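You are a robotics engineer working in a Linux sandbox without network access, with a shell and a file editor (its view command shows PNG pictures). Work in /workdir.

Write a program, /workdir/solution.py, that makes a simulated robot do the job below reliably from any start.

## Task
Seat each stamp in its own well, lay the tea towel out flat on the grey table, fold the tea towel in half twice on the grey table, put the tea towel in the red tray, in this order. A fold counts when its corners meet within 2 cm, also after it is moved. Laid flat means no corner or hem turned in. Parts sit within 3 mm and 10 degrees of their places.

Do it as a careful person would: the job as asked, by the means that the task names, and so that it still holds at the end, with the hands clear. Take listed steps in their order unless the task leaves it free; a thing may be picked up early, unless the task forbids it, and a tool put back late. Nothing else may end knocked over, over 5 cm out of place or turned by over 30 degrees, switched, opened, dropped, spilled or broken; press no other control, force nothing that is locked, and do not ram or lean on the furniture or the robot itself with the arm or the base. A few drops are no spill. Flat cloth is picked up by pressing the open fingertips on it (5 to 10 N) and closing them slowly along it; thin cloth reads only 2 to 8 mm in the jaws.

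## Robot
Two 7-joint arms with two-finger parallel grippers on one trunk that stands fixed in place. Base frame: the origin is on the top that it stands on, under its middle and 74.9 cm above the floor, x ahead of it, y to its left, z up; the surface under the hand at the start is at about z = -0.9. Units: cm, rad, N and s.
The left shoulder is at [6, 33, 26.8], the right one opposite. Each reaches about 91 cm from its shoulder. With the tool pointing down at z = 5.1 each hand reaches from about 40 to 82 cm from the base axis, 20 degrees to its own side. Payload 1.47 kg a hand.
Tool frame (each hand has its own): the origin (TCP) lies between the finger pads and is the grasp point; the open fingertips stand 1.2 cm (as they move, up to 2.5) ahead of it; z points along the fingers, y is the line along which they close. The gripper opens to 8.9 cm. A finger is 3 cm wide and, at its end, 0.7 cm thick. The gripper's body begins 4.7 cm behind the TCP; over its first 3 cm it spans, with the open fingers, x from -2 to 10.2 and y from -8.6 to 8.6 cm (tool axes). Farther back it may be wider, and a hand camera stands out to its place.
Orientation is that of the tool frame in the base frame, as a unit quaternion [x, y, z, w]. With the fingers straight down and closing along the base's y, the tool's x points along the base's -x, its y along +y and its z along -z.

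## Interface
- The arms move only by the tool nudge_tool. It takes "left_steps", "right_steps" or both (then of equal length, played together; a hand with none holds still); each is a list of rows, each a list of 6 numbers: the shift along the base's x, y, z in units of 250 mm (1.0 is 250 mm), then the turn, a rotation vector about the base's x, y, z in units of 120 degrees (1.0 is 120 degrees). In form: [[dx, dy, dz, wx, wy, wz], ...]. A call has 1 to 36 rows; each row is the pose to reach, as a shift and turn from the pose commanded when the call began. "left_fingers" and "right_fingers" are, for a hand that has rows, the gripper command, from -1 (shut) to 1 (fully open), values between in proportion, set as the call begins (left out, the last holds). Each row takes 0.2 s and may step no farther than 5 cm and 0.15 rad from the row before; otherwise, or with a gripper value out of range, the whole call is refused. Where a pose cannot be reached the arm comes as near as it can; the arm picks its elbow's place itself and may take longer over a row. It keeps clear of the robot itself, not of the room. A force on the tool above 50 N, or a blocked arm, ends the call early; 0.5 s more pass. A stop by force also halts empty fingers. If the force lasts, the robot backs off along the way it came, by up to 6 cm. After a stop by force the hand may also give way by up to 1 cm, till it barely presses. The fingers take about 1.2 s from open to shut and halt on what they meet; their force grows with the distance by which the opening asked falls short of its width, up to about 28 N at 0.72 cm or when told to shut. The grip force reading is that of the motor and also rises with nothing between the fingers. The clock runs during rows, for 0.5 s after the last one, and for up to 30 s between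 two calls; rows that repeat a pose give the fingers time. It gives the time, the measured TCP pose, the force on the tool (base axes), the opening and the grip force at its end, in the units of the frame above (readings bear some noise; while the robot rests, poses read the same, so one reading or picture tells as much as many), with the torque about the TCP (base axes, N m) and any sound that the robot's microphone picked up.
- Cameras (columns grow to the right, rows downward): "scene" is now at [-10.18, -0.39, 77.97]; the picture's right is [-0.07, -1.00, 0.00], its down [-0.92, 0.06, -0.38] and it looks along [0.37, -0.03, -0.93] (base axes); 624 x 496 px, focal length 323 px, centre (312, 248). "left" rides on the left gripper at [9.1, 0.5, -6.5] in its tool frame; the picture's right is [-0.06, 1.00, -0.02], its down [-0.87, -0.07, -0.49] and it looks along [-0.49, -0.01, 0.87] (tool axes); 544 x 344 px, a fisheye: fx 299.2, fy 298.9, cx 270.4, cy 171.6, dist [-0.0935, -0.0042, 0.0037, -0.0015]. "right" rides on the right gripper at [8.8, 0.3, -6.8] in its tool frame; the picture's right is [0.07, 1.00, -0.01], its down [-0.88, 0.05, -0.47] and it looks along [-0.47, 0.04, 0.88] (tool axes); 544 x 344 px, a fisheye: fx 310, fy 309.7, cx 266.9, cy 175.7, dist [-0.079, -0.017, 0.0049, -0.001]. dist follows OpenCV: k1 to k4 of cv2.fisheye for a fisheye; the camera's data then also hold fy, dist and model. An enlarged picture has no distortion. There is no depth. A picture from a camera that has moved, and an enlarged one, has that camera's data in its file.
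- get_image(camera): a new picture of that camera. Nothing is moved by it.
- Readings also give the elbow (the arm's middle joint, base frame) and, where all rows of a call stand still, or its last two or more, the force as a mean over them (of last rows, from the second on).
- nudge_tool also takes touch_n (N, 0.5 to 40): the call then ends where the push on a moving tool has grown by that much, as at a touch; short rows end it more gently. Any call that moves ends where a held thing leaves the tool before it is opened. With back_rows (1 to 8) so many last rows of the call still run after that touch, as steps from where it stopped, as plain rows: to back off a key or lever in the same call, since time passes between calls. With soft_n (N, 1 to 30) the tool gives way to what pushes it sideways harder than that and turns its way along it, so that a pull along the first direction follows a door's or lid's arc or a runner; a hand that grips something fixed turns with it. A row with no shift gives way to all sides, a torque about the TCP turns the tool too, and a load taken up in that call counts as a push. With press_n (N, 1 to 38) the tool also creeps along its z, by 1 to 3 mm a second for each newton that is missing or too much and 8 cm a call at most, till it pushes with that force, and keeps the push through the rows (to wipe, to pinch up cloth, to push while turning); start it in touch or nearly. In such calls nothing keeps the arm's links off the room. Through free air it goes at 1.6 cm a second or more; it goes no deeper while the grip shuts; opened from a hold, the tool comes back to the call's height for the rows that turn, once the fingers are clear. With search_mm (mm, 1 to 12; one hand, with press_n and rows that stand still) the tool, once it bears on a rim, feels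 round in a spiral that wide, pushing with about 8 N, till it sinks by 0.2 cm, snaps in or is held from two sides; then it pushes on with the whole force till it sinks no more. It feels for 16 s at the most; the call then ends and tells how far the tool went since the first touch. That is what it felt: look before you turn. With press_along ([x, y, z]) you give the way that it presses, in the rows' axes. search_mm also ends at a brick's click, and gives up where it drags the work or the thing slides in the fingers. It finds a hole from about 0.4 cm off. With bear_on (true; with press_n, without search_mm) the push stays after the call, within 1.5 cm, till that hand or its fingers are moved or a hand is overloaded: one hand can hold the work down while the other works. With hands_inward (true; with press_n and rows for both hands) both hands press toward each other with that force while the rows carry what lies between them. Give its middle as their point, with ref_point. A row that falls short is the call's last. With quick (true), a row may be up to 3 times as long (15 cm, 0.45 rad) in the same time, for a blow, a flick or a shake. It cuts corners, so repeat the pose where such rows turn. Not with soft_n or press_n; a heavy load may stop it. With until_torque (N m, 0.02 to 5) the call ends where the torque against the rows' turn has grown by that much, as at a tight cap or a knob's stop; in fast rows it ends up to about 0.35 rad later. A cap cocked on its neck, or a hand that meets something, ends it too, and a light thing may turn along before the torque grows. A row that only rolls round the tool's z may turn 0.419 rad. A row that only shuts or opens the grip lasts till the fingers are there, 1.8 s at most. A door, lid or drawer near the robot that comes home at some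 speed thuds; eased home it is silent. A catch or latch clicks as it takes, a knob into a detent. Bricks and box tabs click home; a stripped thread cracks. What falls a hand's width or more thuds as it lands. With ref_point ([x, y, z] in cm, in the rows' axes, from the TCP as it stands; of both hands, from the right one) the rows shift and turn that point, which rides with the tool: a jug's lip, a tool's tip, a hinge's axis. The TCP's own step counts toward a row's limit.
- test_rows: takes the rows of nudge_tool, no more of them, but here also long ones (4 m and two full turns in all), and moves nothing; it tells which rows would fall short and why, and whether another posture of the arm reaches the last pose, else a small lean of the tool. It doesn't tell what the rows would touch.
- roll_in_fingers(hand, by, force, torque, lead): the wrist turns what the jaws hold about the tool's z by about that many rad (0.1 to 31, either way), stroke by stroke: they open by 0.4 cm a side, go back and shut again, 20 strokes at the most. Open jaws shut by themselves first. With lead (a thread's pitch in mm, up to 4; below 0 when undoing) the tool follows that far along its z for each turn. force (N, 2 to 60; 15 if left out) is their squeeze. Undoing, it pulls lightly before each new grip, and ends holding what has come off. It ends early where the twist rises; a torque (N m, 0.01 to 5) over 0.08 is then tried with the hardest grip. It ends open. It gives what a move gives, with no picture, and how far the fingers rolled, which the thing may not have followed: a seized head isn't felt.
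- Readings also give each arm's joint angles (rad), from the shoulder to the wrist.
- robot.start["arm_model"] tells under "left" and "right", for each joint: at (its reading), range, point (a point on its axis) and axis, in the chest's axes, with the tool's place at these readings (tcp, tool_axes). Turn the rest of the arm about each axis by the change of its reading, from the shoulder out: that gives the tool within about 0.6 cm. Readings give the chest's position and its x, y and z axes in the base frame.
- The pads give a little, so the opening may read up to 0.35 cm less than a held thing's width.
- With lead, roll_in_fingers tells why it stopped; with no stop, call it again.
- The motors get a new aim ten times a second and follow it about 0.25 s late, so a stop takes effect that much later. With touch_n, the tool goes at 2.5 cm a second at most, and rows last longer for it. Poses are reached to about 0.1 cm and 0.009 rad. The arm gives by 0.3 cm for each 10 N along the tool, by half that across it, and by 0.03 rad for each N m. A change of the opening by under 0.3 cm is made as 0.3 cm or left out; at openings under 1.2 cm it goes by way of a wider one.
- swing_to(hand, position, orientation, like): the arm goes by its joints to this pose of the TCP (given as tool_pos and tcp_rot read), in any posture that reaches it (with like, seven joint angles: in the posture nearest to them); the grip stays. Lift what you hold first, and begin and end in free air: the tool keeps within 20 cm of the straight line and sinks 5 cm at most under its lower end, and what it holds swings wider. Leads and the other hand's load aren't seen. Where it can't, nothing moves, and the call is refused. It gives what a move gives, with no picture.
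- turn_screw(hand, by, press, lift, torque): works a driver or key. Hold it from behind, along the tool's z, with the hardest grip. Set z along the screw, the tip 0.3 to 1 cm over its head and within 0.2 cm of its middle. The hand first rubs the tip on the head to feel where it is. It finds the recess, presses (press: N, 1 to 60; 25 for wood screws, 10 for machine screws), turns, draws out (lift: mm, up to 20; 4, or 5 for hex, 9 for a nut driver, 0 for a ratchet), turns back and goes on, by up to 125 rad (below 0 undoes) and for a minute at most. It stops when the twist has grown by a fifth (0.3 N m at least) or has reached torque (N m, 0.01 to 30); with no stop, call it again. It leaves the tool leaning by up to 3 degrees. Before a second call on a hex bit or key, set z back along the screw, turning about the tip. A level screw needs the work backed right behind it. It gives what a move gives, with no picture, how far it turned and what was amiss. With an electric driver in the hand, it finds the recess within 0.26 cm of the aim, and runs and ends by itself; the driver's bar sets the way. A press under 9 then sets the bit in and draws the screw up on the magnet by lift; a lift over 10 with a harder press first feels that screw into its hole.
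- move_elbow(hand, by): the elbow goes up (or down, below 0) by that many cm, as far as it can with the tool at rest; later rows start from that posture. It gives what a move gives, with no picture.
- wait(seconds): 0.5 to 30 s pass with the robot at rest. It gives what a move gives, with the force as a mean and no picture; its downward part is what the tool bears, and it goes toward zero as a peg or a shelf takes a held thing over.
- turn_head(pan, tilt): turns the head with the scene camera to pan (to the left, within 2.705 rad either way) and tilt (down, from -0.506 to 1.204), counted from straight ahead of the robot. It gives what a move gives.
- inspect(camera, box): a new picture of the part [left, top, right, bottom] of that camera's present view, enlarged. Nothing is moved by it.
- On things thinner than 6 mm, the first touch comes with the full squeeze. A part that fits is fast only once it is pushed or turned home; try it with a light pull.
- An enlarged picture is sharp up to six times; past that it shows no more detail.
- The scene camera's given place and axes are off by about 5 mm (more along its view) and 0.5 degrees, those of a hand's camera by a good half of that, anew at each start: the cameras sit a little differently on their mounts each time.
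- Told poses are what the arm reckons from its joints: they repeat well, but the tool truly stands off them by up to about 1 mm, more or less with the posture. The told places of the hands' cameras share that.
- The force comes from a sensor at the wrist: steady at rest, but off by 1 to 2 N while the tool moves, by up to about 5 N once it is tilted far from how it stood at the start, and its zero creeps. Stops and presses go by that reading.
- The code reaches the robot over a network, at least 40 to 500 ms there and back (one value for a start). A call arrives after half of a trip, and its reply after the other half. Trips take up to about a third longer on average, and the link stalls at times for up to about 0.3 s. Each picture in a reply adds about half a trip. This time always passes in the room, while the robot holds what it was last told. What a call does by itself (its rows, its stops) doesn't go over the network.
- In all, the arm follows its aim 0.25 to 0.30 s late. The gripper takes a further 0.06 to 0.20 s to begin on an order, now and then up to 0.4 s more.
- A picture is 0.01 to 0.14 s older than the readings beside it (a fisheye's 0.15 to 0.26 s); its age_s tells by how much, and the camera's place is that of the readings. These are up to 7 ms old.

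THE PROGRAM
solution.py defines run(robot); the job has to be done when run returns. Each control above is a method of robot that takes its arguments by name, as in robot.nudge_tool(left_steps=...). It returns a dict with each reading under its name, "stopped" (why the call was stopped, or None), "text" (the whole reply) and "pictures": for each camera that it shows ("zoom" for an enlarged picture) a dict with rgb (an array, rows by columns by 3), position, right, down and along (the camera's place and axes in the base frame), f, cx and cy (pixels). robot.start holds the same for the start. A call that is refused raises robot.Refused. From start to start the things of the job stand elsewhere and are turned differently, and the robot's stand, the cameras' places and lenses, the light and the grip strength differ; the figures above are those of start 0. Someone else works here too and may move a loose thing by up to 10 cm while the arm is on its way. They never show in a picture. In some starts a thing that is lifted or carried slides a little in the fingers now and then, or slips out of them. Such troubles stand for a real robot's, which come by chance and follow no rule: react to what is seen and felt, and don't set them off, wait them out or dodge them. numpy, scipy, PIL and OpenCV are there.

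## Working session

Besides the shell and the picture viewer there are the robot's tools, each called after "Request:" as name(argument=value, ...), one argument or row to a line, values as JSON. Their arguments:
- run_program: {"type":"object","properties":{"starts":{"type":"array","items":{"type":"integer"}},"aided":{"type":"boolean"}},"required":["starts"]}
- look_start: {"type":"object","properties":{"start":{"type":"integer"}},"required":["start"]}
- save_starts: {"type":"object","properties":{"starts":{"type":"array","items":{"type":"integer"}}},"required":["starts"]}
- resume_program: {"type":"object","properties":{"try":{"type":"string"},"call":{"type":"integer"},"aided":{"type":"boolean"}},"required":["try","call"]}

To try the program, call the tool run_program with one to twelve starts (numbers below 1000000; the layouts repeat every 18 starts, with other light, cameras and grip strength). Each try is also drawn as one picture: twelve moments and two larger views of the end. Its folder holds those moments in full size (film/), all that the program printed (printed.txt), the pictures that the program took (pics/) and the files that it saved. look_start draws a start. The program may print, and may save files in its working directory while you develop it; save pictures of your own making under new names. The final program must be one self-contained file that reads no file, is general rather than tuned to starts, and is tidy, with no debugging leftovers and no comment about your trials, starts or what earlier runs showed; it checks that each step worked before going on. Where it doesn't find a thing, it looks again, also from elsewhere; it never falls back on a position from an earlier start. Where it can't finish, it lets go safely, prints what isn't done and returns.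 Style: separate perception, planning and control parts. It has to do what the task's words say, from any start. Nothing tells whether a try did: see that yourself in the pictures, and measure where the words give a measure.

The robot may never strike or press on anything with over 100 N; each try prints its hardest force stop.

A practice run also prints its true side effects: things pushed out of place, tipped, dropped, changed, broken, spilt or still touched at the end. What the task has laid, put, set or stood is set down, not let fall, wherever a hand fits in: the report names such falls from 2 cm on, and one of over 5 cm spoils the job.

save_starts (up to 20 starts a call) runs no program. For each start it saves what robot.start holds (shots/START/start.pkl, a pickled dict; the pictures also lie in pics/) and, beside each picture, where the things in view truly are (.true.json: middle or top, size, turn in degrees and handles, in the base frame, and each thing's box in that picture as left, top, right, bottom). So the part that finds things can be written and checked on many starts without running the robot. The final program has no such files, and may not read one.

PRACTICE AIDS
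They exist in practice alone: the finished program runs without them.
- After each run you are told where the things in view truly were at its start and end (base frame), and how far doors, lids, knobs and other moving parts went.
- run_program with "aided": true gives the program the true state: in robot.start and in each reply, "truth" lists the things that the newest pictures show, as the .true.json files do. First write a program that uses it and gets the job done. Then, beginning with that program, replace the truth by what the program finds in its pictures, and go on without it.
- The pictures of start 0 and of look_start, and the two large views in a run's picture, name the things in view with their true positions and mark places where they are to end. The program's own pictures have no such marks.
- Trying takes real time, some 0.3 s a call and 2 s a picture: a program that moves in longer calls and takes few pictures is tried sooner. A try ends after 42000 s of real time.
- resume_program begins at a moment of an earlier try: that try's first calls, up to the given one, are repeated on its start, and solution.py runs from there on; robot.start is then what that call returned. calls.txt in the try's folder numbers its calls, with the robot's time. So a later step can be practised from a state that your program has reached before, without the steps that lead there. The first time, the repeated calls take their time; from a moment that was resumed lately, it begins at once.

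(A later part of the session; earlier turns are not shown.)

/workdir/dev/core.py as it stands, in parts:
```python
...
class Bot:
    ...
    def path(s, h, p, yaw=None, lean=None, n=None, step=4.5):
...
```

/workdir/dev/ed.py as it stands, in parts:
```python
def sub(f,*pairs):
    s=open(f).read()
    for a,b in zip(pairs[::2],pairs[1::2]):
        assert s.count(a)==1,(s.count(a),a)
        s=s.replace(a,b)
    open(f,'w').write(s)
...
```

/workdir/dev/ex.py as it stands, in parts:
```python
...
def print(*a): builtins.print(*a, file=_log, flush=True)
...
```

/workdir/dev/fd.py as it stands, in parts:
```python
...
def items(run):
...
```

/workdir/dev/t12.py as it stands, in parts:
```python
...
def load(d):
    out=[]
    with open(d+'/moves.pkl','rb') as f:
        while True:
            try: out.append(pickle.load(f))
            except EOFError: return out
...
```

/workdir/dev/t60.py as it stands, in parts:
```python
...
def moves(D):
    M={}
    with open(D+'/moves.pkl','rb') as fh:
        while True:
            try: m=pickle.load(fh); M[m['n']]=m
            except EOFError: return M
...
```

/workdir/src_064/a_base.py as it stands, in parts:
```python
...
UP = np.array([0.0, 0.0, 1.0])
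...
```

```bash
cd /workdir; cat src/h_job.py
```

```text
# ======================================================================================
# The job: getting to know the workplace
# ======================================================================================

TOUCH_GIVE = 0.1      # how far the arm gives at a light touch


class Bench:
    """The robot at its table, and what it has found out about both."""

    def __init__(self, robot):
        self.arms = Arms(robot)
        self.cameras = Cameras(self.arms)
        self.table = None     # its outline
        self.board = None     # the outline of the board under the stamp holder
        self.z = 0.0          # the table's height

    def over(self, p, height):
        return at(p, self.z + height)

    def park(self, hands=HANDS, aside=30):
        self.arms.move({hand: Pose(self.over((46, aside * SIDE[hand]), 24), 0.6 * SIDE[hand]) for hand in hands})

    def overview(self, camera="scene"):
        return self.cameras.plan(camera, self.over((38, 0), 0), np.array([34, 70]), 0.25)

    def get_to_know(self):
        for aside in (30, 45, 20):
            self.park(aside=aside)
            plan = self.overview()
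            bare = bare_table(plan)
            if plan.area(bare) > 1000:
                break
            self.cameras.greys.clear()
        else:
            raise Setback("the table is not in sight")
        self.table = find_table(plan)
        self.arms.wall = self.table.edge(-1)
        holder = find_holder(plan, (self.table.depth(plan.xy) > 9) & (plan.xy[..., 1] < 10))
        if holder:
            self.board = board_under(holder)
            bare &= self.board.depth(plan.xy) < 0
        spot = free_spot(plan, bare & (plan.xy[..., 0] > 18) & (norm(plan.xy - SHOULDER["right"]) > 22), (28, -14))
        for hand in HANDS:
            own = self.overview(hand)
            where = plan.grown(bare, -3) & own.seen & (own.light > 0.7 * np.median(own.light[bare & own.seen]))
            where &= own.light <= max(GLARE, np.percentile(own.light[where], 3))
            self.cameras.greys[hand] = tuple(np.median(chroma(np.log(own.rgb[where] + 4.0)), 1))
        self._feel_table("right", spot)

    def _feel_table(self, hand, spot):
        arms = self.arms
        arms.move({hand: [Pose(self.over(spot, height), azimuth(hand, spot)) for height in (14, TIP + 1.5)]}, opening=0)
        if not arms.shift([hand], -4 * UP, step=0.2, touch_n=3):
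            raise Setback("the table was not felt")
        self.z = (arms.position(hand) + TIP * arms.axes(hand)[:, 2])[2] + TOUCH_GIVE
        arms.go(hand, self.over(spot, 14), opening=FULL_OPENING)


# ======================================================================================
# The job: the stamps
# ======================================================================================

class Stamps:
    """Seats each stamp in its well, with the right hand."""

    HAND = "right"

    def __init__(self, bench):
        self.bench, self.arms, self.cameras = bench, bench.arms, bench.cameras
        self.holder = None    # its top face
        self.seated = {}      # the faces of the stamps that were seen to sit in their wells
        self.doubts = dict.fromkeys(SHAPES, 0)      # how often in a row a close look has not shown it upright

    def run(self):
        if self.holder is None:
            self._measure_holder()
        tries, placed = dict.fromkeys(SHAPES, 0), {}
        while True:
            stamps, toppled, spare = self._survey({**placed, **self.seated})
            wells = self._inspect_holder(stamps)
            stamps.update(self.seated)
            waiting = [shape for shape in SHAPES if shape not in self.seated and tries[shape] < 14]
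            if not waiting:
                break
            shape = min(waiting, key=lambda one: tries[one] + awkwardness(one, stamps, wells, self.holder))
            tries[shape], placed = tries[shape] + 1, {}
            with suppress(Setback):
                if shape in stamps:
                    knobs = knobs_around(shape, stamps) + ([toppled.place] if toppled else [])
                    placed[shape] = self._place(shape, stamps[shape], wells.get(shape), spare, knobs, tries[shape])
                else:
                    self.doubts[shape] = 0
                    self._rescue(toppled, stamps, spare, tries[shape] % 3 - 1)
            self._let_go()
        if len(self.seated) < len(SHAPES):
            raise Setback("not seated: " + ", ".join(shape.name for shape in SHAPES if shape not in self.seated))

    def _view(self, target, distance, slant, reach, cell, yaw=0.0, lean=(0.0, 0.0), opening=FULL_OPENING, hand=HAND):
        self.arms.move({hand: viewpoint(hand, target, distance, slant, yaw, lean)}, opening=opening)
        return self.cameras.plan(hand, target, reach, cell)

    def _wide_views(self):
        """Plans of the board and then of the table around it, with the cells that lie on the table."""
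        targets = [(38, -35), (48, -52), (31, -54), (31, -35), (32, -12), (42, 6), (48, -15)]
        for target in ([self.bench.board.point(0.35, 0)] if self.bench.board else []) + targets:
            with suppress(Setback):
                plan = self._view(self.bench.over(target, 2), 36, 0.36, 23, 0.1)
                yield plan, self.bench.table.depth(plan.xy) > -1

    def _measure_holder(self):
        """See the wells from all sides; that tells where they are and how the camera sits."""
        for plan, on_table in self._wide_views():
            box = find_holder(plan, on_table)
            if not box:
                continue
            sightings = self._sight_wells(self.HAND, box)
            if sum(len(wells) > 1 for _, wells in sightings) < 4:
                continue
            error, places, misfit = calibrate(sightings, {})
            if misfit < 2:
                self.cameras.errors[self.HAND] = error
                self.holder = holder_face(places, sightings, error)
                self.bench.board = board_under(box)
                return self._measure_other_camera(box, places)
        raise Setback("the stamp holder was not found")

    def _measure_other_camera(self, box, places):
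        hand = OTHER[self.HAND]
        self.bench.park([self.HAND], 52)
        with suppress(Setback):
            error, _, misfit = calibrate(self._sight_wells(hand, box), places)
            if misfit < 2:
                self.cameras.errors[hand] = error
        self.bench.park([hand])

    def _sight_wells(self, hand, box):
        plans = [self._view(self.bench.over(box.centre, 2), distance, 0.35, 10.5, 0.04, yaw, lean, hand=hand)
                 for distance, yaw, lean in WELL_VIEWS[hand]]
        return [(plan.view, find_wells(plan)) for plan in plans]

    def _survey(self, stamps):
        """Where the holder and the other stamps are now, any toppled one, and a spare place to put one down."""
        looks, spare = [], None
        for plan, on_table in self._wide_views():
            if spare is None:
                box = find_holder(plan, on_table)
                if box:
                    self.holder = self.holder._replace(centre=at(box.centre, self.holder.centre[2]), yaw=box.yaw)
                    self.bench.board = board_under(box)
                spare = spare_place(plan, on_table, self.bench.board.point(0.4, 0.3))
            allowed = clear_of_towel(plan, on_table)
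            found = find_stamps(plan, allowed, self.holder.scale, stamps)
            stamps = {shape: face for shape, face in found.items() if shape in stamps or self.doubts[shape] < 2}
            if len(stamps) == len(SHAPES):
                return stamps, None, spare
            looks.append((plan, allowed & self._beside_holder(plan)))
        glimpses = (find_toppled(plan, clear_of_stamps(plan, allowed, stamps)) for plan, allowed in looks)
        return stamps, max(filter(None, glimpses), key=lambda toppled: toppled.score, default=None), spare

    def _beside_holder(self, plan):
        holder = Box(self.holder.centre[:2], HOLDER_SIZE * self.holder.scale, self.holder.yaw)
        return (self.bench.table.depth(plan.xy) > 0.5) & (holder.depth(plan.xy) < -1.0)

    def _inspect_holder(self, stamps):
        """Look at the holder until each well is seen empty or with its stamp seated. Gives the empty ones."""
        holder, wells, sightings = self.holder, {}, {shape: [] for shape in SHAPES}
        height = (BASE_HEIGHT - WELL_DEPTH) * holder.scale
        for yaw, lean in ((0, (0, 0)), (0, (0, 0.45)), (0, (0, -0.45)), (1.5, (0, 0))):
            plan = self._view(holder.centre, 22 + 2 * yaw, 0.3, 11, 0.04, yaw, lean)
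            wells = {**find_wells(plan, holder), **wells}
            self.seated = {shape: face for shape, face in self.seated.items() if shape not in wells}
            for shape in stamps.keys() - wells.keys() - self.seated.keys():
                place = at(stamps[shape].centre, holder.centre[2] + height)
                sightings[shape] += filter(None, [sight_stamp(Plan(plan.view, place, 3.5, 0.03, plan.grey, False), shape)])
                face = locate_stamp(shape, sightings[shape], holder.scale)
                if face and sits_in_well(face, holder):
                    self.seated[shape] = face
            if len(wells) + len(self.seated) == len(SHAPES):
                break
        return wells

    def _place(self, shape, stamp, well, spare, knobs, tries):
        """Seat the stamp; if it covers its well or does not go in, put it on the spare place. Gives where it went."""
        aside = (well or stamp)._replace(centre=at(spare, self.holder.centre[2]), lean=np.zeros(2))
        hold = self._pick(shape, stamp, well or aside)
        if not (well and self._seat(hold, well, knobs, tries)):
            self._carry(hold, aside, knobs)
        return self._held_face(hold)

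    def _pick(self, shape, stamp, goal):
        """Look at the stamp from above and from the side, and take it by its knob."""
        arms, hand, scale = self.arms, self.HAND, self.holder.scale
        self.doubts[shape] += 1
        hold, stamp = plan_hold(hand, shape, stamp._replace(lean=np.zeros(2)), goal)
        above = sight_stamp(self._view(stamp.centre, 16, 0.2, 3.5, 0.02, hold.pose(stamp).yaw, opening=3.4), shape)
        seen = above and fit_face(shape, [above], match_face(shape, above, scale, PLAY, 0.5), PLAY, height=0.5, lean=0.1)
        if seen is None or seen.support < 0.3:
            raise Setback("the stamp does not stand here")
        hold, seen = plan_hold(hand, shape, seen._replace(lean=np.zeros(2)), goal)
        self._near(hold.pose(seen, 3.6), 3.4)
        stamp = locate_stamp(shape, [above, sight_stamp(self.cameras.plan(hand, seen.centre, 3.2, 0.02), shape)], scale)
        if stamp is None or stamp.support < 0.35:
            raise Setback("the stamp has moved")
        self.doubts[shape] = 0
        if sits_in_well(stamp, self.holder):
            self.seated[shape] = stamp
            raise Setback("the stamp is already seated")
        hold, stamp = plan_hold(hand, shape, stamp, goal)
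        self._near(hold.pose(stamp, 2.9), 2.9)
        if arms.move({hand: hold.pose(stamp)}, step=0.5, touch_n=5):
            if (self._held_face(hold).centre - stamp.centre) @ stamp.up > 0.8:
                raise Setback("the fingers met something")
        arms.stay([hand], 0)
        self._check_hold()
        return hold

    def _near(self, pose, opening):
        if self.arms.move({self.HAND: pose}, step=0.5, opening=opening, touch_n=8):
            raise Setback("the fingers met something")

    def _check_hold(self):
        if not 0.9 < self.arms.opening(self.HAND) < 2.2:
            raise Setback("the stamp is not in the fingers")

    def _held_face(self, hold):
        return hold.face(self.arms.position(self.HAND), self.arms.axes(self.HAND), self.holder.scale)

    def _carry(self, hold, goal, knobs):
        """Take the stamp to just over the goal, as low as the other stamps allow."""
        start, rise = self._held_face(hold), BASE_HEIGHT * goal.scale + 1.3
        turn = low_detour(start.centre[:2], goal.centre[:2], knobs)
        z = max(goal.centre[2] + rise + (KNOB_HEIGHT * goal.scale if turn is None else 0), start.centre[2] + 1.2)
        way = [start._replace(centre=at(start.centre, z), lean=goal.lean), goal._replace(centre=at(goal.centre, z))]
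        if turn is not None:
            way.insert(1, goal._replace(centre=at(turn, z)))
        self.arms.move({self.HAND: [hold.pose(start, 1.0)] + [hold.pose(face) for face in way] + [hold.pose(goal, rise)]},
                       step=1.8)
        self._check_hold()

    def _seat(self, hold, well, knobs, tries):
        """Lower the stamp into its well, feeling for it if it lands on the rim. Tells whether it went in."""
        def depth():
            return BASE_HEIGHT * well.scale - (self._held_face(hold).centre - well.centre) @ well.up

        self._carry(hold, well, knobs)
        self.arms.move({self.HAND: hold.pose(well, -0.3)}, step=0.25, touch_n=3)
        self.arms.stay([self.HAND], rows=4, press_n=4, press_along=[0, 0, -1])
        touched = depth()
        if touched < 0.45 + 0.1 * tries:
            self.arms.stay([self.HAND], rows=2, press_n=6, search_mm=4, press_along=[0, 0, -1])
        return depth() > min(0.52, touched + 0.35)

    def _rescue(self, glimpse, stamps, spare, variant):
        """Look closely for a stamp on its side: where one was glimpsed beside the holder, or else on the holder."""
        if glimpse:
            plan = self._view(self.bench.over(glimpse.place - 1.5 * direction(glimpse.yaw), 2), 18, 0.15, 6, 0.06)
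            toppled = find_toppled(plan, clear_of_stamps(plan, self._beside_holder(plan), stamps))
            if toppled:
                return self._stand_up(toppled, spare)
        yaws = np.linspace(-2.5, 2.5, 6) + 0.25 * variant
        toppled = find_rubber([self._view(self.holder.centre + 1.3 * UP, 26, 0.6, 11, 0.06, yaw) for yaw in yaws], stamps)
        if toppled is None:
            raise Setback("a stamp is not in sight")
        self._lift_off(toppled._replace(place=toppled.place + turned((0, 0.7 * variant), toppled.yaw)), spare)

    def _grope(self, place, yaw, clearance):
        """Lower the open fingers there until they touch, and shut them just above."""
        arms, hand = self.arms, self.HAND
        arms.move({hand: [Pose(self.bench.over(place, height), yaw) for height in (14, 10)]}, opening=3.8)
        arms.shift([hand], -8 * UP, step=0.4, touch_n=3)
        arms.shift([hand], clearance * UP)
        arms.stay([hand], 0)
        self._check_hold()

    def _lift_off(self, toppled, spare):
        """Among the other knobs a toppled stamp is taken by the rim of its foot, and brought to the spare place."""
        over, ahead = self.bench.over, azimuth(self.HAND, toppled.place)
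        self._grope(toppled.place, ahead + wrap(toppled.yaw + np.pi / 2 - ahead, np.pi), 0.35)
        self.arms.move({self.HAND: [Pose(over(toppled.place, 11.5)), Pose(over(spare, 11.5)), Pose(over(spare, 9))]}, step=2)

    def _stand_up(self, toppled, spare):
        """Take a toppled stamp by its knob, and tilt the hand until the stamp settles on its foot."""
        arms, hand, over = self.arms, self.HAND, self.bench.over
        ahead = azimuth(hand, toppled.place)
        self._grope(toppled.place, ahead + np.clip(wrap(toppled.yaw - ahead), -2.95, 2.95), 0.1)
        behind, flat = spare - (0, 1.5), (0.0, 1.33)
        arms.move({hand: [Pose(over(toppled.place, 10)), Pose(over(spare, 10), np.pi / 2),
                          Pose(over(behind, 10), np.pi / 2, flat)]}, step=2)
        arms.shift([hand], -7.3 * UP, step=0.3, touch_n=2)
        arms.stay([hand], 3.2, rows=4)
        arms.move({hand: [arms.shifted(hand, np.array([0, -4, up])) for up in (2.5, 7)] + [Pose(over(behind, 14), 0.0)]},
                  step=3)

    def _let_go(self):
        """Set down what is still held, open and rise."""
        arms, hand = self.arms, self.HAND
        if hand in arms.gripping:
            if arms.opening(hand) > 0.5 and arms.force(hand)[2] < 1.5:
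                with suppress(Setback):
                    arms.shift([hand], -7 * UP, step=0.3, touch_n=3)
            arms.stay([hand], arms.opening(hand) + 1.3)
        arms.shift([hand], 4 * UP, step=2)
```

```bash
cd /workdir; cat > dev/t68.py <<'E'
"""t68.py RUNs : force-limit stops"""
import pickle,numpy as np,sys,glob,re
for r in sys.argv[1:]:
  for d in sorted(glob.glob(f'runs/{r}_*')):
    try: f=open(d+'/moves.pkl','rb')
    except FileNotFoundError: continue
    while True:
        try: m=pickle.load(f)
        except Exception: break
        a=m['after'];s=str(a['stopped'])
        if a['stopped'] and 'as much as was asked' not in s: print(d[5:],m['n'],m['name'],round(a['t']),s[:110],{x:(len(v) if 'steps' in x else v) for x,v in m['args'].items()},a['right_tool_pos'] if 'right' in s[:40] else a['left_tool_pos'])
E
python3 dev/t68.py 055 056 057 058 059 060 061 064 | cut -c1-250; cat src/a_base.py | sed -n 1,400p
```

```text
060_start84 89 nudge_tool 167 stopped in row 2 (right hand): it sank and bears again, or is held from two sides; the commanded pose is now t {'right_steps': 2, 'press_n': 6, 'search_mm': 4, 'press_along': [0, 0, -1]} [30.04, -31.72, 4.91]
060_start84 114 nudge_tool 207 stopped in row 2 (right hand): it sank and bears again, or is held from two sides; the commanded pose is now t {'right_steps': 2, 'press_n': 6, 'search_mm': 4, 'press_along': [0, 0, -1]} [29.88, -42.17, 4.94]
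060_start84 186 nudge_tool 332 stopped in row 2 (right hand): it sank and bears again, or is held from two sides; the commanded pose is now t {'right_steps': 2, 'press_n': 6, 'search_mm': 4, 'press_along': [0, 0, -1]} [35.12, -31.41, 4.68]
060_start85 64 nudge_tool 104 stopped in row 2 (right hand): it sank and bears again, or is held from two sides; the commanded pose is now t {'right_steps': 2, 'press_n': 6, 'search_mm': 4, 'press_along': [0, 0, -1]} [27.44, -40.13, 4.97]
060_start85 113 nudge_tool 194 stopped in row 2 (right hand): it sank and bears again, or is held from two sides; the commanded pose is now t {'right_steps': 2, 'press_n': 6, 'search_mm': 4, 'press_along': [0, 0, -1]} [27.11, -34.42, 4.98]
060_start87 64 nudge_tool 121 stopped in row 2 (right hand): it sank and bears again, or is held from two sides; the commanded pose is now t {'right_steps': 2, 'press_n': 6, 'search_mm': 4, 'press_along': [0, 0, -1]} [29.26, -34.27, 4.82]
060_start87 89 nudge_tool 166 stopped in row 2 (right hand): it sank and bears again, or is held from two sides; the commanded pose is now t {'right_steps': 2, 'press_n': 6, 'search_mm': 4, 'press_along': [0, 0, -1]} [29.97, -29.06, 4.65]
060_start87 197 nudge_tool 354 stopped in row 2 (right hand): it sank and bears again, or is held from two sides; the commanded pose is now t {'right_steps': 2, 'press_n': 6, 'search_mm': 4, 'press_along': [0, 0, -1]} [28.63, -39.58, 4.79]
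060_start87 735 nudge_tool 1414 stopped in row 7 (right hand): the held thing left the tool; the commanded pose is now the measured one {'right_steps': 12} [20.35, 5.16, 51.03]
060_start88 87 nudge_tool 130 stopped in row 2 (right hand): it sank and bears again, or is held from two sides; the commanded pose is now t {'right_steps': 2, 'press_n': 6, 'search_mm': 4, 'press_along': [0, 0, -1]} [28.69, -35.53, 5.45]
060_start89 61 nudge_tool 101 stopped in row 7 (right hand): the held thing left the tool; the commanded pose is now the measured one {'right_steps': 20} [41.52, -21.51, 7.43]
060_start89 82 nudge_tool 139 stopped in row 2 (right hand): it sank and bears again, or is held from two sides; the commanded pose is now t {'right_steps': 2, 'press_n': 6, 'search_mm': 4, 'press_along': [0, 0, -1]} [28.24, -38.92, 5.24]
060_start89 107 nudge_tool 183 stopped in row 2 (right hand): it sank and bears again, or is held from two sides; the commanded pose is now t {'right_steps': 2, 'press_n': 6, 'search_mm': 4, 'press_along': [0, 0, -1]} [27.13, -28.9, 5.26]
060_start89 132 nudge_tool 226 stopped in row 2 (right hand): it sank and bears again, or is held from two sides; the commanded pose is now t {'right_steps': 2, 'press_n': 6, 'search_mm': 4, 'press_along': [0, 0, -1]} [32.6, -33.31, 5.19]
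060_start89 214 nudge_tool 364 stopped in row 10 (right hand): the held thing left the tool; the commanded pose is now the measured one {'right_steps': 18} [37.41, -26.46, 9.71]
060_start89 276 nudge_tool 481 stopped in row 2 (right hand): it sank and bears again, or is held from two sides; the commanded pose is now t {'right_steps': 2, 'press_n': 6, 'search_mm': 4, 'press_along': [0, 0, -1]} [27.07, -33.34, 5.44]
060_start89 954 nudge_tool 1649 stopped in row 2 (right hand): the held thing left the tool; the commanded pose is now the measured one {'right_steps': 2} [26.61, 8.48, 3.73]
060_start90 64 nudge_tool 112 stopped in row 2 (right hand): it sank and bears again, or is held from two sides; the commanded pose is now t {'right_steps': 2, 'press_n': 6, 'search_mm': 4, 'press_along': [0, 0, -1]} [30.9, -35.58, 4.49]
060_start90 158 nudge_tool 261 stopped in row 2 (right hand): it sank and bears again, or is held from two sides; the commanded pose is now t {'right_steps': 2, 'press_n': 6, 'search_mm': 4, 'press_along': [0, 0, -1]} [34.44, -41.67, 4.44]
060_start90 184 nudge_tool 317 stopped in row 2 (right hand): it sank and bears again, or is held from two sides; the commanded pose is now t {'right_steps': 2, 'press_n': 6, 'search_mm': 4, 'press_along': [0, 0, -1]} [37.0, -31.72, 4.41]
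060_start90 805 nudge_tool 1417 stopped in row 2 (right hand): the held thing left the tool; the commanded pose is now the measured one {'right_steps': 2} [40.57, -2.65, 3.02]
060_start91 85 nudge_tool 156 stopped in row 2 (right hand): it sank and bears again, or is held from two sides; the commanded pose is now t {'right_steps': 2, 'press_n': 6, 'search_mm': 4, 'press_along': [0, 0, -1]} [30.12, -40.38, 5.49]
060_start91 133 nudge_tool 238 stopped in row 2 (right hand): it sank and bears again, or is held from two sides; the commanded pose is now t {'right_steps': 2, 'press_n': 6, 'search_mm': 4, 'press_along': [0, 0, -1]} [31.39, -46.03, 5.46]
060_start91 204 nudge_tool 359 stopped in row 2 (right hand): it sank and bears again, or is held from two sides; the commanded pose is now t {'right_steps': 2, 'press_n': 6, 'search_mm': 4, 'press_along': [0, 0, -1]} [34.53, -33.51, 5.4]
060_start91 616 nudge_tool 1117 stopped in row 24 (left hand): the force on the tool passed its limit at 50 N (the readings are from after the {'left_steps': 24} [53.93, 21.92, 3.88]
060_start92 186 nudge_tool 302 stopped in row 2 (right hand): it sank and bears again, or is held from two sides; the commanded pose is now t {'right_steps': 2, 'press_n': 6, 'search_mm': 4, 'press_along': [0, 0, -1]} [39.04, -29.29, 5.2]
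060_start92 306 nudge_tool 504 stopped in row 2 (right hand): it sank and bears again, or is held from two sides; the commanded pose is now t {'right_steps': 2, 'press_n': 6, 'search_mm': 4, 'press_along': [0, 0, -1]} [35.23, -36.02, 5.19]
060_start93 87 nudge_tool 156 stopped in row 2 (right hand): it sank and bears again, or is held from two sides; the commanded pose is now t {'right_steps': 2, 'press_n': 6, 'search_mm': 4, 'press_along': [0, 0, -1]} [28.69, -32.92, 5.47]
060_start93 182 nudge_tool 319 stopped in row 2 (right hand): it sank and bears again, or is held from two sides; the commanded pose is now t {'right_steps': 2, 'press_n': 6, 'search_mm': 4, 'press_along': [0, 0, -1]} [33.87, -44.05, 5.74]
060_start94 64 nudge_tool 120 stopped in row 2 (right hand): it sank and bears again, or is held from two sides; the commanded pose is now t {'right_steps': 2, 'press_n': 6, 'search_mm': 4, 'press_along': [0, 0, -1]} [29.92, -37.66, 5.49]
060_start94 184 nudge_tool 344 stopped in row 2 (right hand): it sank and bears again, or is held from two sides; the commanded pose is now t {'right_steps': 2, 'press_n': 6, 'search_mm': 4, 'press_along': [0, 0, -1]} [34.64, -32.22, 5.44]
060_start94 609 nudge_tool 1142 stopped in row 1 (left hand): the force on the tool passed its limit at 64 N (the readings are from after the  {'left_steps': 1} [57.93, 20.71, 5.62]
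060_start95 124 nudge_tool 235 stopped in row 2 (right hand): it sank and bears again, or is held from two sides; the commanded pose is now t {'right_steps': 2, 'press_n': 6, 'search_mm': 4, 'press_along': [0, 0, -1]} [34.3, -42.68, 4.86]
060_start95 173 nudge_tool 320 stopped in row 2 (right hand): it sank and bears again, or is held from two sides; the commanded pose is now t {'right_steps': 2, 'press_n': 6, 'search_mm': 4, 'press_along': [0, 0, -1]} [32.73, -37.34, 4.81]
061_start101 135 nudge_tool 243 stopped in row 2 (right hand): it sank and bears again, or is held from two sides; the commanded pose is now t {'right_steps': 2, 'press_n': 6, 'search_mm': 4, 'press_along': [0, 0, -1]} [35.48, -38.1, 4.97]
061_start101 184 nudge_tool 322 stopped in row 2 (right hand): it sank and bears again, or is held from two sides; the commanded pose is now t {'right_steps': 2, 'press_n': 6, 'search_mm': 4, 'press_along': [0, 0, -1]} [34.75, -32.39, 5.03]
061_start102 64 nudge_tool 124 stopped in row 2 (right hand): it sank and bears again, or is held from two sides; the commanded pose is now t {'right_steps': 2, 'press_n': 6, 'search_mm': 4, 'press_along': [0, 0, -1]} [30.08, -37.24, 4.74]
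061_start102 89 nudge_tool 174 stopped in row 2 (right hand): it sank and bears again, or is held from two sides; the commanded pose is now t {'right_steps': 2, 'press_n': 6, 'search_mm': 4, 'press_along': [0, 0, -1]} [30.05, -31.93, 4.77]
061_start102 114 nudge_tool 222 stopped in row 2 (right hand): it sank and bears again, or is held from two sides; the commanded pose is now t {'right_steps': 2, 'press_n': 6, 'search_mm': 4, 'press_along': [0, 0, -1]} [30.13, -42.42, 4.82]
061_start102 140 nudge_tool 274 stopped in row 2 (right hand): it sank and bears again, or is held from two sides; the commanded pose is now t {'right_steps': 2, 'press_n': 6, 'search_mm': 4, 'press_along': [0, 0, -1]} [35.58, -37.12, 4.71]
061_start102 165 nudge_tool 320 stopped in row 2 (right hand): it sank and bears again, or is held from two sides; the commanded pose is now t {'right_steps': 2, 'press_n': 6, 'search_mm': 4, 'press_along': [0, 0, -1]} [35.54, -42.38, 4.83]
061_start102 191 nudge_tool 370 stopped in row 2 (right hand): it sank and bears again, or is held from two sides; the commanded pose is now t {'right_steps': 2, 'press_n': 6, 'search_mm': 4, 'press_along': [0, 0, -1]} [35.74, -31.85, 4.7]
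061_start103 64 nudge_tool 103 stopped in row 2 (right hand): it sank and bears again, or is held from two sides; the commanded pose is now t {'right_steps': 2, 'press_n': 6, 'search_mm': 4, 'press_along': [0, 0, -1]} [27.41, -40.0, 4.98]
061_start103 89 nudge_tool 142 stopped in row 2 (right hand): it sank and bears again, or is held from two sides; the commanded pose is now t {'right_steps': 2, 'press_n': 6, 'search_mm': 4, 'press_along': [0, 0, -1]} [27.27, -34.55, 4.85]
061_start103 114 nudge_tool 178 stopped in row 2 (right hand): it sank and bears again, or is held from two sides; the commanded pose is now t {'right_steps': 2, 'press_n': 6, 'search_mm': 4, 'press_along': [0, 0, -1]} [27.55, -45.78, 4.9]
061_start104 113 nudge_tool 199 stopped in row 2 (right hand): it sank and bears again, or is held from two sides; the commanded pose is now t {'right_steps': 2, 'press_n': 6, 'search_mm': 4, 'press_along': [0, 0, -1]} [32.17, -32.06, 4.88]
061_start104 187 nudge_tool 349 stopped in row 2 (right hand): it sank and bears again, or is held from two sides; the commanded pose is now t {'right_steps': 2, 'press_n': 6, 'search_mm': 4, 'press_along': [0, 0, -1]} [36.09, -31.17, 5.03]
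061_start105 88 nudge_tool 138 stopped in row 2 (right hand): it sank and bears again, or is held from two sides; the commanded pose is now t {'right_steps': 2, 'press_n': 6, 'search_mm': 4, 'press_along': [0, 0, -1]} [29.9, -29.11, 4.65]
061_start105 113 nudge_tool 173 stopped in row 2 (right hand): it sank and bears again, or is held from two sides; the commanded pose is now t {'right_steps': 2, 'press_n': 6, 'search_mm': 4, 'press_along': [0, 0, -1]} [28.47, -39.54, 4.72]
061_start105 161 nudge_tool 238 stopped in row 2 (right hand): it sank and bears again, or is held from two sides; the commanded pose is now t {'right_steps': 2, 'press_n': 6, 'search_mm': 4, 'press_along': [0, 0, -1]} [33.66, -40.21, 4.64]
061_start105 186 nudge_tool 280 stopped in row 2 (right hand): it sank and bears again, or is held from two sides; the commanded pose is now t {'right_steps': 2, 'press_n': 6, 'search_mm': 4, 'press_along': [0, 0, -1]} [35.27, -29.68, 4.64]
061_start106 87 nudge_tool 147 stopped in row 2 (right hand): it sank and bears again, or is held from two sides; the commanded pose is now t {'right_steps': 2, 'press_n': 6, 'search_mm': 4, 'press_along': [0, 0, -1]} [29.11, -35.55, 5.35]
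061_start106 113 nudge_tool 188 stopped in row 2 (right hand): it sank and bears again, or is held from two sides; the commanded pose is now t {'right_steps': 2, 'press_n': 6, 'search_mm': 4, 'press_along': [0, 0, -1]} [32.61, -45.81, 5.25]
061_start106 135 nudge_tool 219 stopped in row 5 (right hand): the held thing left the tool; the commanded pose is now the measured one {'right_steps': 15} [47.04, -29.13, 7.53]
061_start106 153 nudge_tool 246 stopped in row 14 (right hand): the held thing left the tool; the commanded pose is now the measured one {'right_steps': 14} [34.34, -33.9, 7.46]
061_start106 282 nudge_tool 462 stopped in row 2 (right hand): it sank and bears again, or is held from two sides; the commanded pose is now t {'right_steps': 2, 'press_n': 6, 'search_mm': 4, 'press_along': [0, 0, -1]} [34.27, -33.81, 5.37]
061_start107 107 nudge_tool 144 stopped in row 11 (right hand): the held thing left the tool; the commanded pose is now the measured one {'right_steps': 14} [31.11, -30.61, 7.31]
061_start107 437 nudge_tool 583 stopped in row 2 (right hand): it sank and bears again, or is held from two sides; the commanded pose is now t {'right_steps': 2, 'press_n': 6, 'search_mm': 4, 'press_along': [0, 0, -1]} [27.61, -32.84, 5.22]
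061_start107 544 nudge_tool 712 stopped in row 9 (right hand): the force on the tool passed its limit at 92 N (the readings are from after the {'right_steps': 12, 'right_fingers': -0.3483146067415731} [36.17, -32.03, 5.97]
061_start96 64 nudge_tool 97 stopped in row 2 (right hand): it sank and bears again, or is held from two sides; the commanded pose is now t {'right_steps': 2, 'press_n': 6, 'search_mm': 4, 'press_along': [0, 0, -1]} [30.81, -34.97, 5.33]
061_start96 156 nudge_tool 253 stopped in row 10 (right hand): the held thing left the tool; the commanded pose is now the measured one {'right_steps': 19} [49.85, -42.96, 7.4]
061_start96 460 nudge_tool 723 stopped in row 2 (left hand): the held thing left the tool; the commanded pose is now the measured one {'left_steps': 2} [23.96, 2.63, 3.42]
061_start97 88 nudge_tool 138 stopped in row 2 (right hand): it sank and bears again, or is held from two sides; the commanded pose is now t {'right_steps': 2, 'press_n': 6, 'search_mm': 4, 'press_along': [0, 0, -1]} [31.42, -44.31, 4.46]
061_start98 64 nudge_tool 98 stopped in row 2 (right hand): it sank and bears again, or is held from two sides; the commanded pose is now t {'right_steps': 2, 'press_n': 6, 'search_mm': 4, 'press_along': [0, 0, -1]} [29.5, -41.35, 5.76]
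061_start98 135 nudge_tool 194 stopped in row 2 (right hand): it sank and bears again, or is held from two sides; the commanded pose is now t {'right_steps': 2, 'press_n': 6, 'search_mm': 4, 'press_along': [0, 0, -1]} [35.21, -41.57, 5.77]
061_start98 185 nudge_tool 259 stopped in row 2 (right hand): it sank and bears again, or is held from two sides; the commanded pose is now t {'right_steps': 2, 'press_n': 6, 'search_mm': 4, 'press_along': [0, 0, -1]} [35.6, -35.93, 5.78]
< truncated lines 67-83 >
064_start118 87 nudge_tool 129 stopped in row 2 (right hand): it sank and bears again, or is held from two sides; the commanded pose is now t {'right_steps': 2, 'press_n': 6, 'search_mm': 4, 'press_along': [0, 0, -1]} [35.39, -40.67, 4.47]
064_start118 181 nudge_tool 264 stopped in row 2 (right hand): it sank and bears again, or is held from two sides; the commanded pose is now t {'right_steps': 2, 'press_n': 6, 'search_mm': 4, 'press_along': [0, 0, -1]} [40.6, -40.94, 4.52]
064_start119 110 nudge_tool 191 stopped in row 2 (right hand): it sank and bears again, or is held from two sides; the commanded pose is now t {'right_steps': 2, 'press_n': 6, 'search_mm': 4, 'press_along': [0, 0, -1]} [29.92, -33.31, 5.12]
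"""Seat the stamps, then lay out, fold twice and put away the tea towel.

Units are cm, rad and N in the robot's base frame. The file has four parts: geometry and
control, perception, planning, and the steps of the job.
"""
from collections import namedtuple
from contextlib import suppress
from copy import copy

import cv2
import numpy as np
from scipy import ndimage as ndi
from scipy.optimize import least_squares, linear_sum_assignment
from scipy.spatial.transform import Rotation

HANDS = ("left", "right")
SIDE = {"left": 1, "right": -1}
OTHER = {"left": "right", "right": "left"}
SHOULDER = {"left": np.array([6.0, 33.0]), "right": np.array([6.0, -33.0])}
FULL_OPENING = 8.9
TIP = 2.55            # the nearly shut fingertips stand this far ahead of the TCP
ELBOW_RADIUS = 5.5
ELBOW_LIMIT = 3.13    # folded farther, the arm swings its elbow out by itself
LONGEST_STRETCH = 64.2
UP = np.array([0.0, 0.0, 1.0])
# Balls that cover a hand with its camera: x, y, z in the tool frame, and the radius.
HAND_BALLS = np.array([[9, 0, -7, 3.5], [0, 3.5, -8, 4.5], [0, -3.5, -8, 4.5], [0, 0, -16, 5.5], [0, 0, -25, 5.5]])


class Setback(Exception):
    """A step did not work out; the caller looks again and retries or gives up."""


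# ======================================================================================
# Geometry
# ======================================================================================

def wrap(angle, period=2 * np.pi):
    return (angle + period / 2) % period - period / 2


def norm(v):
    return np.linalg.norm(v, axis=-1)


def unit(v):
    v = np.asarray(v, float)
    return v / np.maximum(norm(v), 1e-9)[..., None]


def cross(a, b):
    return a[..., 0] * b[..., 1] - a[..., 1] * b[..., 0]


def heading(v):
    return np.arctan2(v[1], v[0])


def direction(angle):
    return np.stack([np.cos(angle), np.sin(angle)], -1)


def turned(v, angle):
    c, s = np.cos(angle), np.sin(angle)
    return np.asarray(v, float) @ np.array([[c, s], [-s, c]])


def at(p, z):
    """The point or points p at the height z."""
    p = np.asarray(p, float)[..., :2]
    return np.concatenate([p, np.full(p.shape[:-1] + (1,), z)], -1)


def leaning(lean):
    """The rotation that swings a downward axis toward the level vector lean, by its length."""
    return Rotation.from_rotvec([lean[1], -lean[0], 0.0]).as_matrix()


def tool_axes(yaw, lean=(0.0, 0.0)):
    """Fingers down, the camera's side toward yaw, and then leant."""
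    c, s = np.cos(yaw), np.sin(yaw)
    return leaning(lean) @ np.array([[c, s, 0.0], [s, -c, 0.0], [0.0, 0.0, -1.0]])


def yaw_and_lean(axes):
    z = axes[:, 2]
    lean = unit(z[:2]) * np.arctan2(norm(z[:2]), -z[2])
    return heading(leaning(-lean) @ axes[:, 0]), lean


def tip_ahead(opening):
    """How far the fingertips stand ahead of the TCP."""
    return np.interp(opening, (3, 4, 6, FULL_OPENING), (TIP, 2.48, 2.15, 1.29))


def azimuth(hand, p):
    return heading(np.asarray(p[:2]) - SHOULDER[hand])


def reach_lean(hand, p):
    """The lean that keeps the arm off its own base when near, and off its full length when far."""
    out = p[..., :2] - SHOULDER[hand]
    nearest = np.interp(p[..., 2], (5, 17), (24, 30))
    farthest = 7.6 + np.sqrt(62.5 ** 2 - np.minimum(p[..., 2] - 2, 58) ** 2)
    return unit(out) * (norm(out) - np.clip(norm(out), nearest, farthest))[..., None] / 24


def arm_stretch(hand, tips, along):
    """How far the wrist is from the shoulder while the fingers point along that axis."""
    back = at(SHOULDER[hand], 26.8) - tips + (24.7 + TIP) * along
    return np.hypot(back @ along, norm(np.cross(back, along)) - 7.6)


class Line(namedtuple("Line", "point normal")):
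    """A line on the table, with the side that counts as positive."""

    def distance(self, points):
        return (np.asarray(points)[..., :2] - self.point) @ self.normal

    def foot(self, point, distance=0.0):
        """The nearest point that lies at that distance from the line."""
        return point + (distance - self.distance(point)) * self.normal

    def x_at(self, y):
        return self.point[0] - (y - self.point[1]) * self.normal[1] / self.normal[0]


# ======================================================================================
# Control
# ======================================================================================

Pose = namedtuple("Pose", "position yaw lean", defaults=(None, (0.0, 0.0)))


def exact_pose(hand, position, axes):
    """The pose that gives the tool just these axes, whatever lean its reach would add."""
    yaw, lean = yaw_and_lean(axes)
    return Pose(position, yaw, lean - reach_lean(hand, position))


class Linkage:
    """One arm's joints, to foresee where its elbow goes."""

    def __init__(self, model, chest):
        self.model = {key: np.array(model[key], float) for key in ("at", "point", "axis", "tcp", "tool_axes")}
        self.chest = np.array(chest, float)

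    def _pose(self, joints):
        """The tool's position and axes, the Jacobian (m and rad) and the elbow."""
        model, turn, origin, points, axes = self.model, np.eye(3), self.chest, [], []
        turns = Rotation.from_rotvec(model["axis"] * (joints - model["at"])[:, None]).as_matrix()
        for point, axis, own in zip(model["point"], model["axis"], turns):
            points.append(origin + turn @ point)
            axes.append(turn @ axis)
            origin, turn = origin + turn @ (point - own @ point), turn @ own
        tcp = origin + turn @ model["tcp"]
        jacobian = np.c_[np.cross(axes, tcp - np.array(points)) / 100, axes].T
        return tcp, turn @ model["tool_axes"].T, jacobian, points[3]

    def follow(self, joints, rows, free=1.0):
        """The joints and the elbow at each row, as the free joints make the least moves."""
        postures, elbows = [], []
        for position, axes in rows:
            for share in (0.5, 1.0, 1.0):
                tcp, now, jacobian, elbow = self._pose(joints)
                jacobian = jacobian * free
                error = np.r_[(position - tcp) / 100, Rotation.from_matrix(axes @ now.T).as_rotvec()]
                move = jacobian.T @ np.linalg.solve(jacobian @ jacobian.T + 1e-4 * np.eye(6), error)
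                joints = joints + share * move / max(1.0, norm(move) / 0.6)
            postures.append(joints)
            elbows.append(elbow)
        return np.array(postures), np.array(elbows)

    def swivelled(self, joints, row, twist):
        """The posture for the same pose of the tool in which the third joint reads twist."""
        q = joints
        guess = np.array([q[0] + q[2] - twist, q[1] * np.cos(q[2]), twist, q[3], 0.0, q[5], q[6] + q[4] * np.cos(q[5])])
        return self.follow(guess, [row] * 3, np.arange(7) != 2)[0][-1]


class Arms:
    """Moves the hands through lists of poses and keeps the newest readings."""

    def __init__(self, robot):
        self.robot = robot
        self.readings = robot.start
        self.linkages = {hand: Linkage(robot.start["arm_model"][hand], robot.start["chest position"])
                         for hand in HANDS}
        self.wall = None      # the line behind the robot that the elbows keep clear of
        self.gripping = set()

    def call(self, name, **arguments):
        try:
            reply = getattr(self.robot, name)(**arguments)
        except self.robot.Refused as refusal:
            raise Setback(str(refusal)) from refusal
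        if "left_tool_pos" in reply:
            self.readings = reply
        return reply

    def position(self, hand):
        return np.array(self.readings[hand + "_tool_pos"], float)

    def axes(self, hand):
        return Rotation.from_quat(self.readings[hand + "_tcp_rot"]).as_matrix()

    def yaw(self, hand):
        return yaw_and_lean(self.axes(hand))[0]

    def joints(self, hand):
        return np.array(self.readings[hand + "_joint angles"], float)

    def opening(self, hand):
        return self.readings[hand + "_grip_width"]

    def squeeze(self, hand):
        return self.readings[hand + "_grasp_force"]

    def force(self, hand):
        return np.array(self.readings[hand + "_wrist_force"], float)

    def span(self):
        return norm(self.position("left") - self.position("right"))

    def _state(self, hand):
        """Position, lean and yaw in one vector; the yaw counts the turns of the wrist."""
        p = self.position(hand)
        yaw, lean = yaw_and_lean(self.axes(hand))
        wound = azimuth(hand, p) + SIDE[hand] * self.joints(hand)[6]
        return np.r_[p, lean - reach_lean(hand, p), wound + wrap(yaw - wound)]

    def _rows(self, routes, step):
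        """Cut routes into short rows; the hands pass their poses at the same time."""
        rows = {hand: [self._state(hand)] for hand in routes}
        for poses in zip(*routes.values()):
            legs, effort, shares = {}, np.full(40, 1e-6), np.linspace(0, 1, 41)
            for hand, pose in zip(routes, poses):
                last, ahead = rows[hand][-1], azimuth(hand, pose.position)
                yaw = last[5] if pose.yaw is None else ahead + wrap(pose.yaw - ahead)
                legs[hand] = np.r_[pose.position, pose.lean, yaw] - last
                fine = last + np.outer(shares, legs[hand])
                fine[:, 3:5] += reach_lean(hand, fine)
                steps = np.diff(fine, axis=0)
                effort = np.max([effort, norm(steps[:, :3]) / step, norm(steps[:, 3:]) / 0.13], 0)
            effort = np.r_[0, np.cumsum(effort)]
            shares = np.interp(np.linspace(0, effort[-1], 2 + int(effort[-1]))[1:], effort, shares)
            for hand, leg in legs.items():
                rows[hand] += list(rows[hand][-1] + np.outer(shares, leg))
        return {hand: [(r[:3], tool_axes(r[5], r[3:5] + reach_lean(hand, r))) for r in rows[hand]] for hand in rows}

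    def _mind_elbow(self, hand, rows):
        """Change the arm's posture first if it has drifted or would bring the elbow near the wall."""
        linkage, joints = self.linkages[hand], self.joints(hand)
        enough = min(ELBOW_RADIUS + 3, self.wall.distance(self.readings[hand + "_elbow"]) - 0.7)

        def room(start):
            postures, elbows = linkage.follow(start, rows[1:])
            if postures[:, 3].max() > max(ELBOW_LIMIT, joints[3] + 0.01):
                return 0.0
            return min(self.wall.distance(elbows).min(), ELBOW_RADIUS + 3)

        present = room(joints)
        drifted = abs(joints[2]) > 0.7 and hand not in self.gripping and self.position(hand)[2] > 10
        if present >= enough and not drifted:
            return
        postures = [linkage.swivelled(joints, rows[0], twist) for twist in (0.0, -0.5, 0.5)]
        rooms = [room(posture) for posture in postures]
        if max(rooms + [present]) < min(enough, ELBOW_RADIUS + 1.5):
            raise Setback(f"the {hand} elbow has no room")
        if max(rooms) >= present + (0.0 if drifted else 0.5):
            self.call("swing_to", hand=hand, position=self.position(hand).tolist(),
                      orientation=list(self.readings[hand + "_tcp_rot"]), like=postures[np.argmax(rooms)].tolist())

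    def _mind_hands(self, rows):
        """Refuse rows that bring the two hands together."""
        left, right = (np.array([p + HAND_BALLS[:, :3] @ axes.T
                                 for p, axes in rows.get(hand, [(self.position(hand), self.axes(hand))])])
                       for hand in HANDS)
        gaps = (norm(left[:, :, None] - right[:, None]) - HAND_BALLS[:, 3:] - HAND_BALLS[:, 3]).min((1, 2))
        if gaps.min() < min(1.5, gaps[0] - 0.2):
            raise Setback("the hands would meet")

    def move(self, routes, step=4.5, opening=None, **options):
        """Take each hand through its pose or poses. Tells whether a touch ended the move."""
        routes = {hand: [r] if isinstance(r, Pose) else r for hand, r in routes.items()}
        rows = self._rows(routes, step)
        self._mind_hands(rows)
        for hand in rows if self.wall else ():
            self._mind_elbow(hand, rows[hand])
        while any(len(r) > 1 for r in rows.values()):
            steps = {hand: np.array([np.r_[(p - r[0][0]) / 25,
                                           Rotation.from_matrix(m @ r[0][1].T).as_rotvec() / np.radians(120)]
                                     for p, m in r[1:37]]) for hand, r in rows.items()}
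            count = min(np.argmax(np.r_[norm(s[:, 3:]) > 0.98, True]) for s in steps.values())
            stopped = self._nudge({hand: s[:count] for hand, s in steps.items()}, opening, options)
            if not stopped:
                rows = {hand: r[count:] for hand, r in rows.items()}
            elif "left the tool" in stopped and not self.gripping & set(routes):
                return self.move(routes, step, opening, **options)
            elif "touch_n" in options and "left the tool" not in stopped and "blocked" not in stopped:
                return True
            else:
                raise Setback(stopped)
        return False

    def go(self, hand, position, yaw=None, lean=(0.0, 0.0), **options):
        return self.move({hand: Pose(position, yaw, lean)}, **options)

    def shifted(self, hand, offset):
        """The hand's present pose, moved by an offset."""
        state = self._state(hand)
        return Pose(state[:3] + offset, None, state[3:5])

    def shift(self, hands, offset, **options):
        return self.move({hand: self.shifted(hand, offset) for hand in hands}, **options)

    def stay(self, hands, opening=None, rows=1, **options):
        """Keep the hands where they are, while the fingers move or the tools press."""
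        self._nudge({hand: np.zeros((rows, 6)) for hand in hands}, opening, options)

    def _nudge(self, steps, opening, options):
        arguments = {hand + "_steps": s.tolist() for hand, s in steps.items()}
        if opening is not None:
            command = float(np.clip(2 * opening / FULL_OPENING - 1, -1, 1))
            arguments.update({hand + "_fingers": command for hand in steps})
            self.gripping = self.gripping | set(steps) if opening == 0 else self.gripping - set(steps)
        return self.call("nudge_tool", **arguments, **options)["stopped"]
```

```bash
cd /workdir; sed -i "s/if a\['stopped'\] and 'as much as was asked' not in s:/if 'limit' in s or 'blocked' in s:/" dev/t68.py
python3 - <<'E'
import sys; sys.path.insert(0,'dev')
from ed import sub
sub('src/h_job.py','-4 * UP, step=0.2, touch_n=3','-4 * UP, step=0.15, touch_n=3')
E
cat src/*.py > /tmp/all.py; wc -l /tmp/all.py; awk 'length>120' /tmp/all.py | wc -l; awk 'length>125' /tmp/all.py | wc -l; for f in src/*.py; do awk -v f=$f 'length>120{print f":"NR":"length}' $f; done | tr '\n' ' '; python3 -m pyflakes /tmp/all.py 2>&1 | head; cat dev/ed.py
```

```text
2248 /tmp/all.py
36
12
src/c_stamps.py:43:122 src/c_stamps.py:151:124 src/c_stamps.py:157:126 src/c_stamps.py:174:125 src/c_stamps.py:190:126 src/c_stamps.py:194:124 src/c_stamps.py:222:124 src/d_towel.py:16:123 src/d_towel.py:40:121 src/d_towel.py:180:125 src/d_towel.py:211:124 src/f_plan.py:80:127 src/g_plan.py:85:127 src/g_plan.py:94:121 src/g_plan.py:109:122 src/g_plan.py:115:130 src/g_plan.py:134:130 src/g_plan.py:135:136 src/g_plan.py:136:121 src/h_job.py:175:123 src/h_job.py:197:121 src/h_job.py:237:122 src/h_job.py:262:122 src/h_job.py:280:125 src/h_job.py:292:121 src/i_towel.py:60:121 src/i_towel.py:334:122 src/i_towel.py:388:130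 src/i_towel.py:394:122 src/i_towel.py:404:125 src/i_towel.py:459:134 src/i_towel.py:476:136 src/i_towel.py:479:140 src/i_towel.py:508:121 src/i_towel.py:510:127 src/i_towel.py:529:122 
python3.13: No module named pyflakes
def sub(f,*pairs):
    s=open(f).read()
    for a,b in zip(pairs[::2],pairs[1::2]):
        assert s.count(a)==1,(s.count(a),a)
        s=s.replace(a,b)
    open(f,'w').write(s)
def between(f,a,b,new):
    s=open(f).read(); assert s.count(a)==1,(s.count(a),a)
    i=s.index(a); j=s.index(b,i+1) if b else len(s)
    open(f,'w').write(s[:i]+new+s[j:])
```

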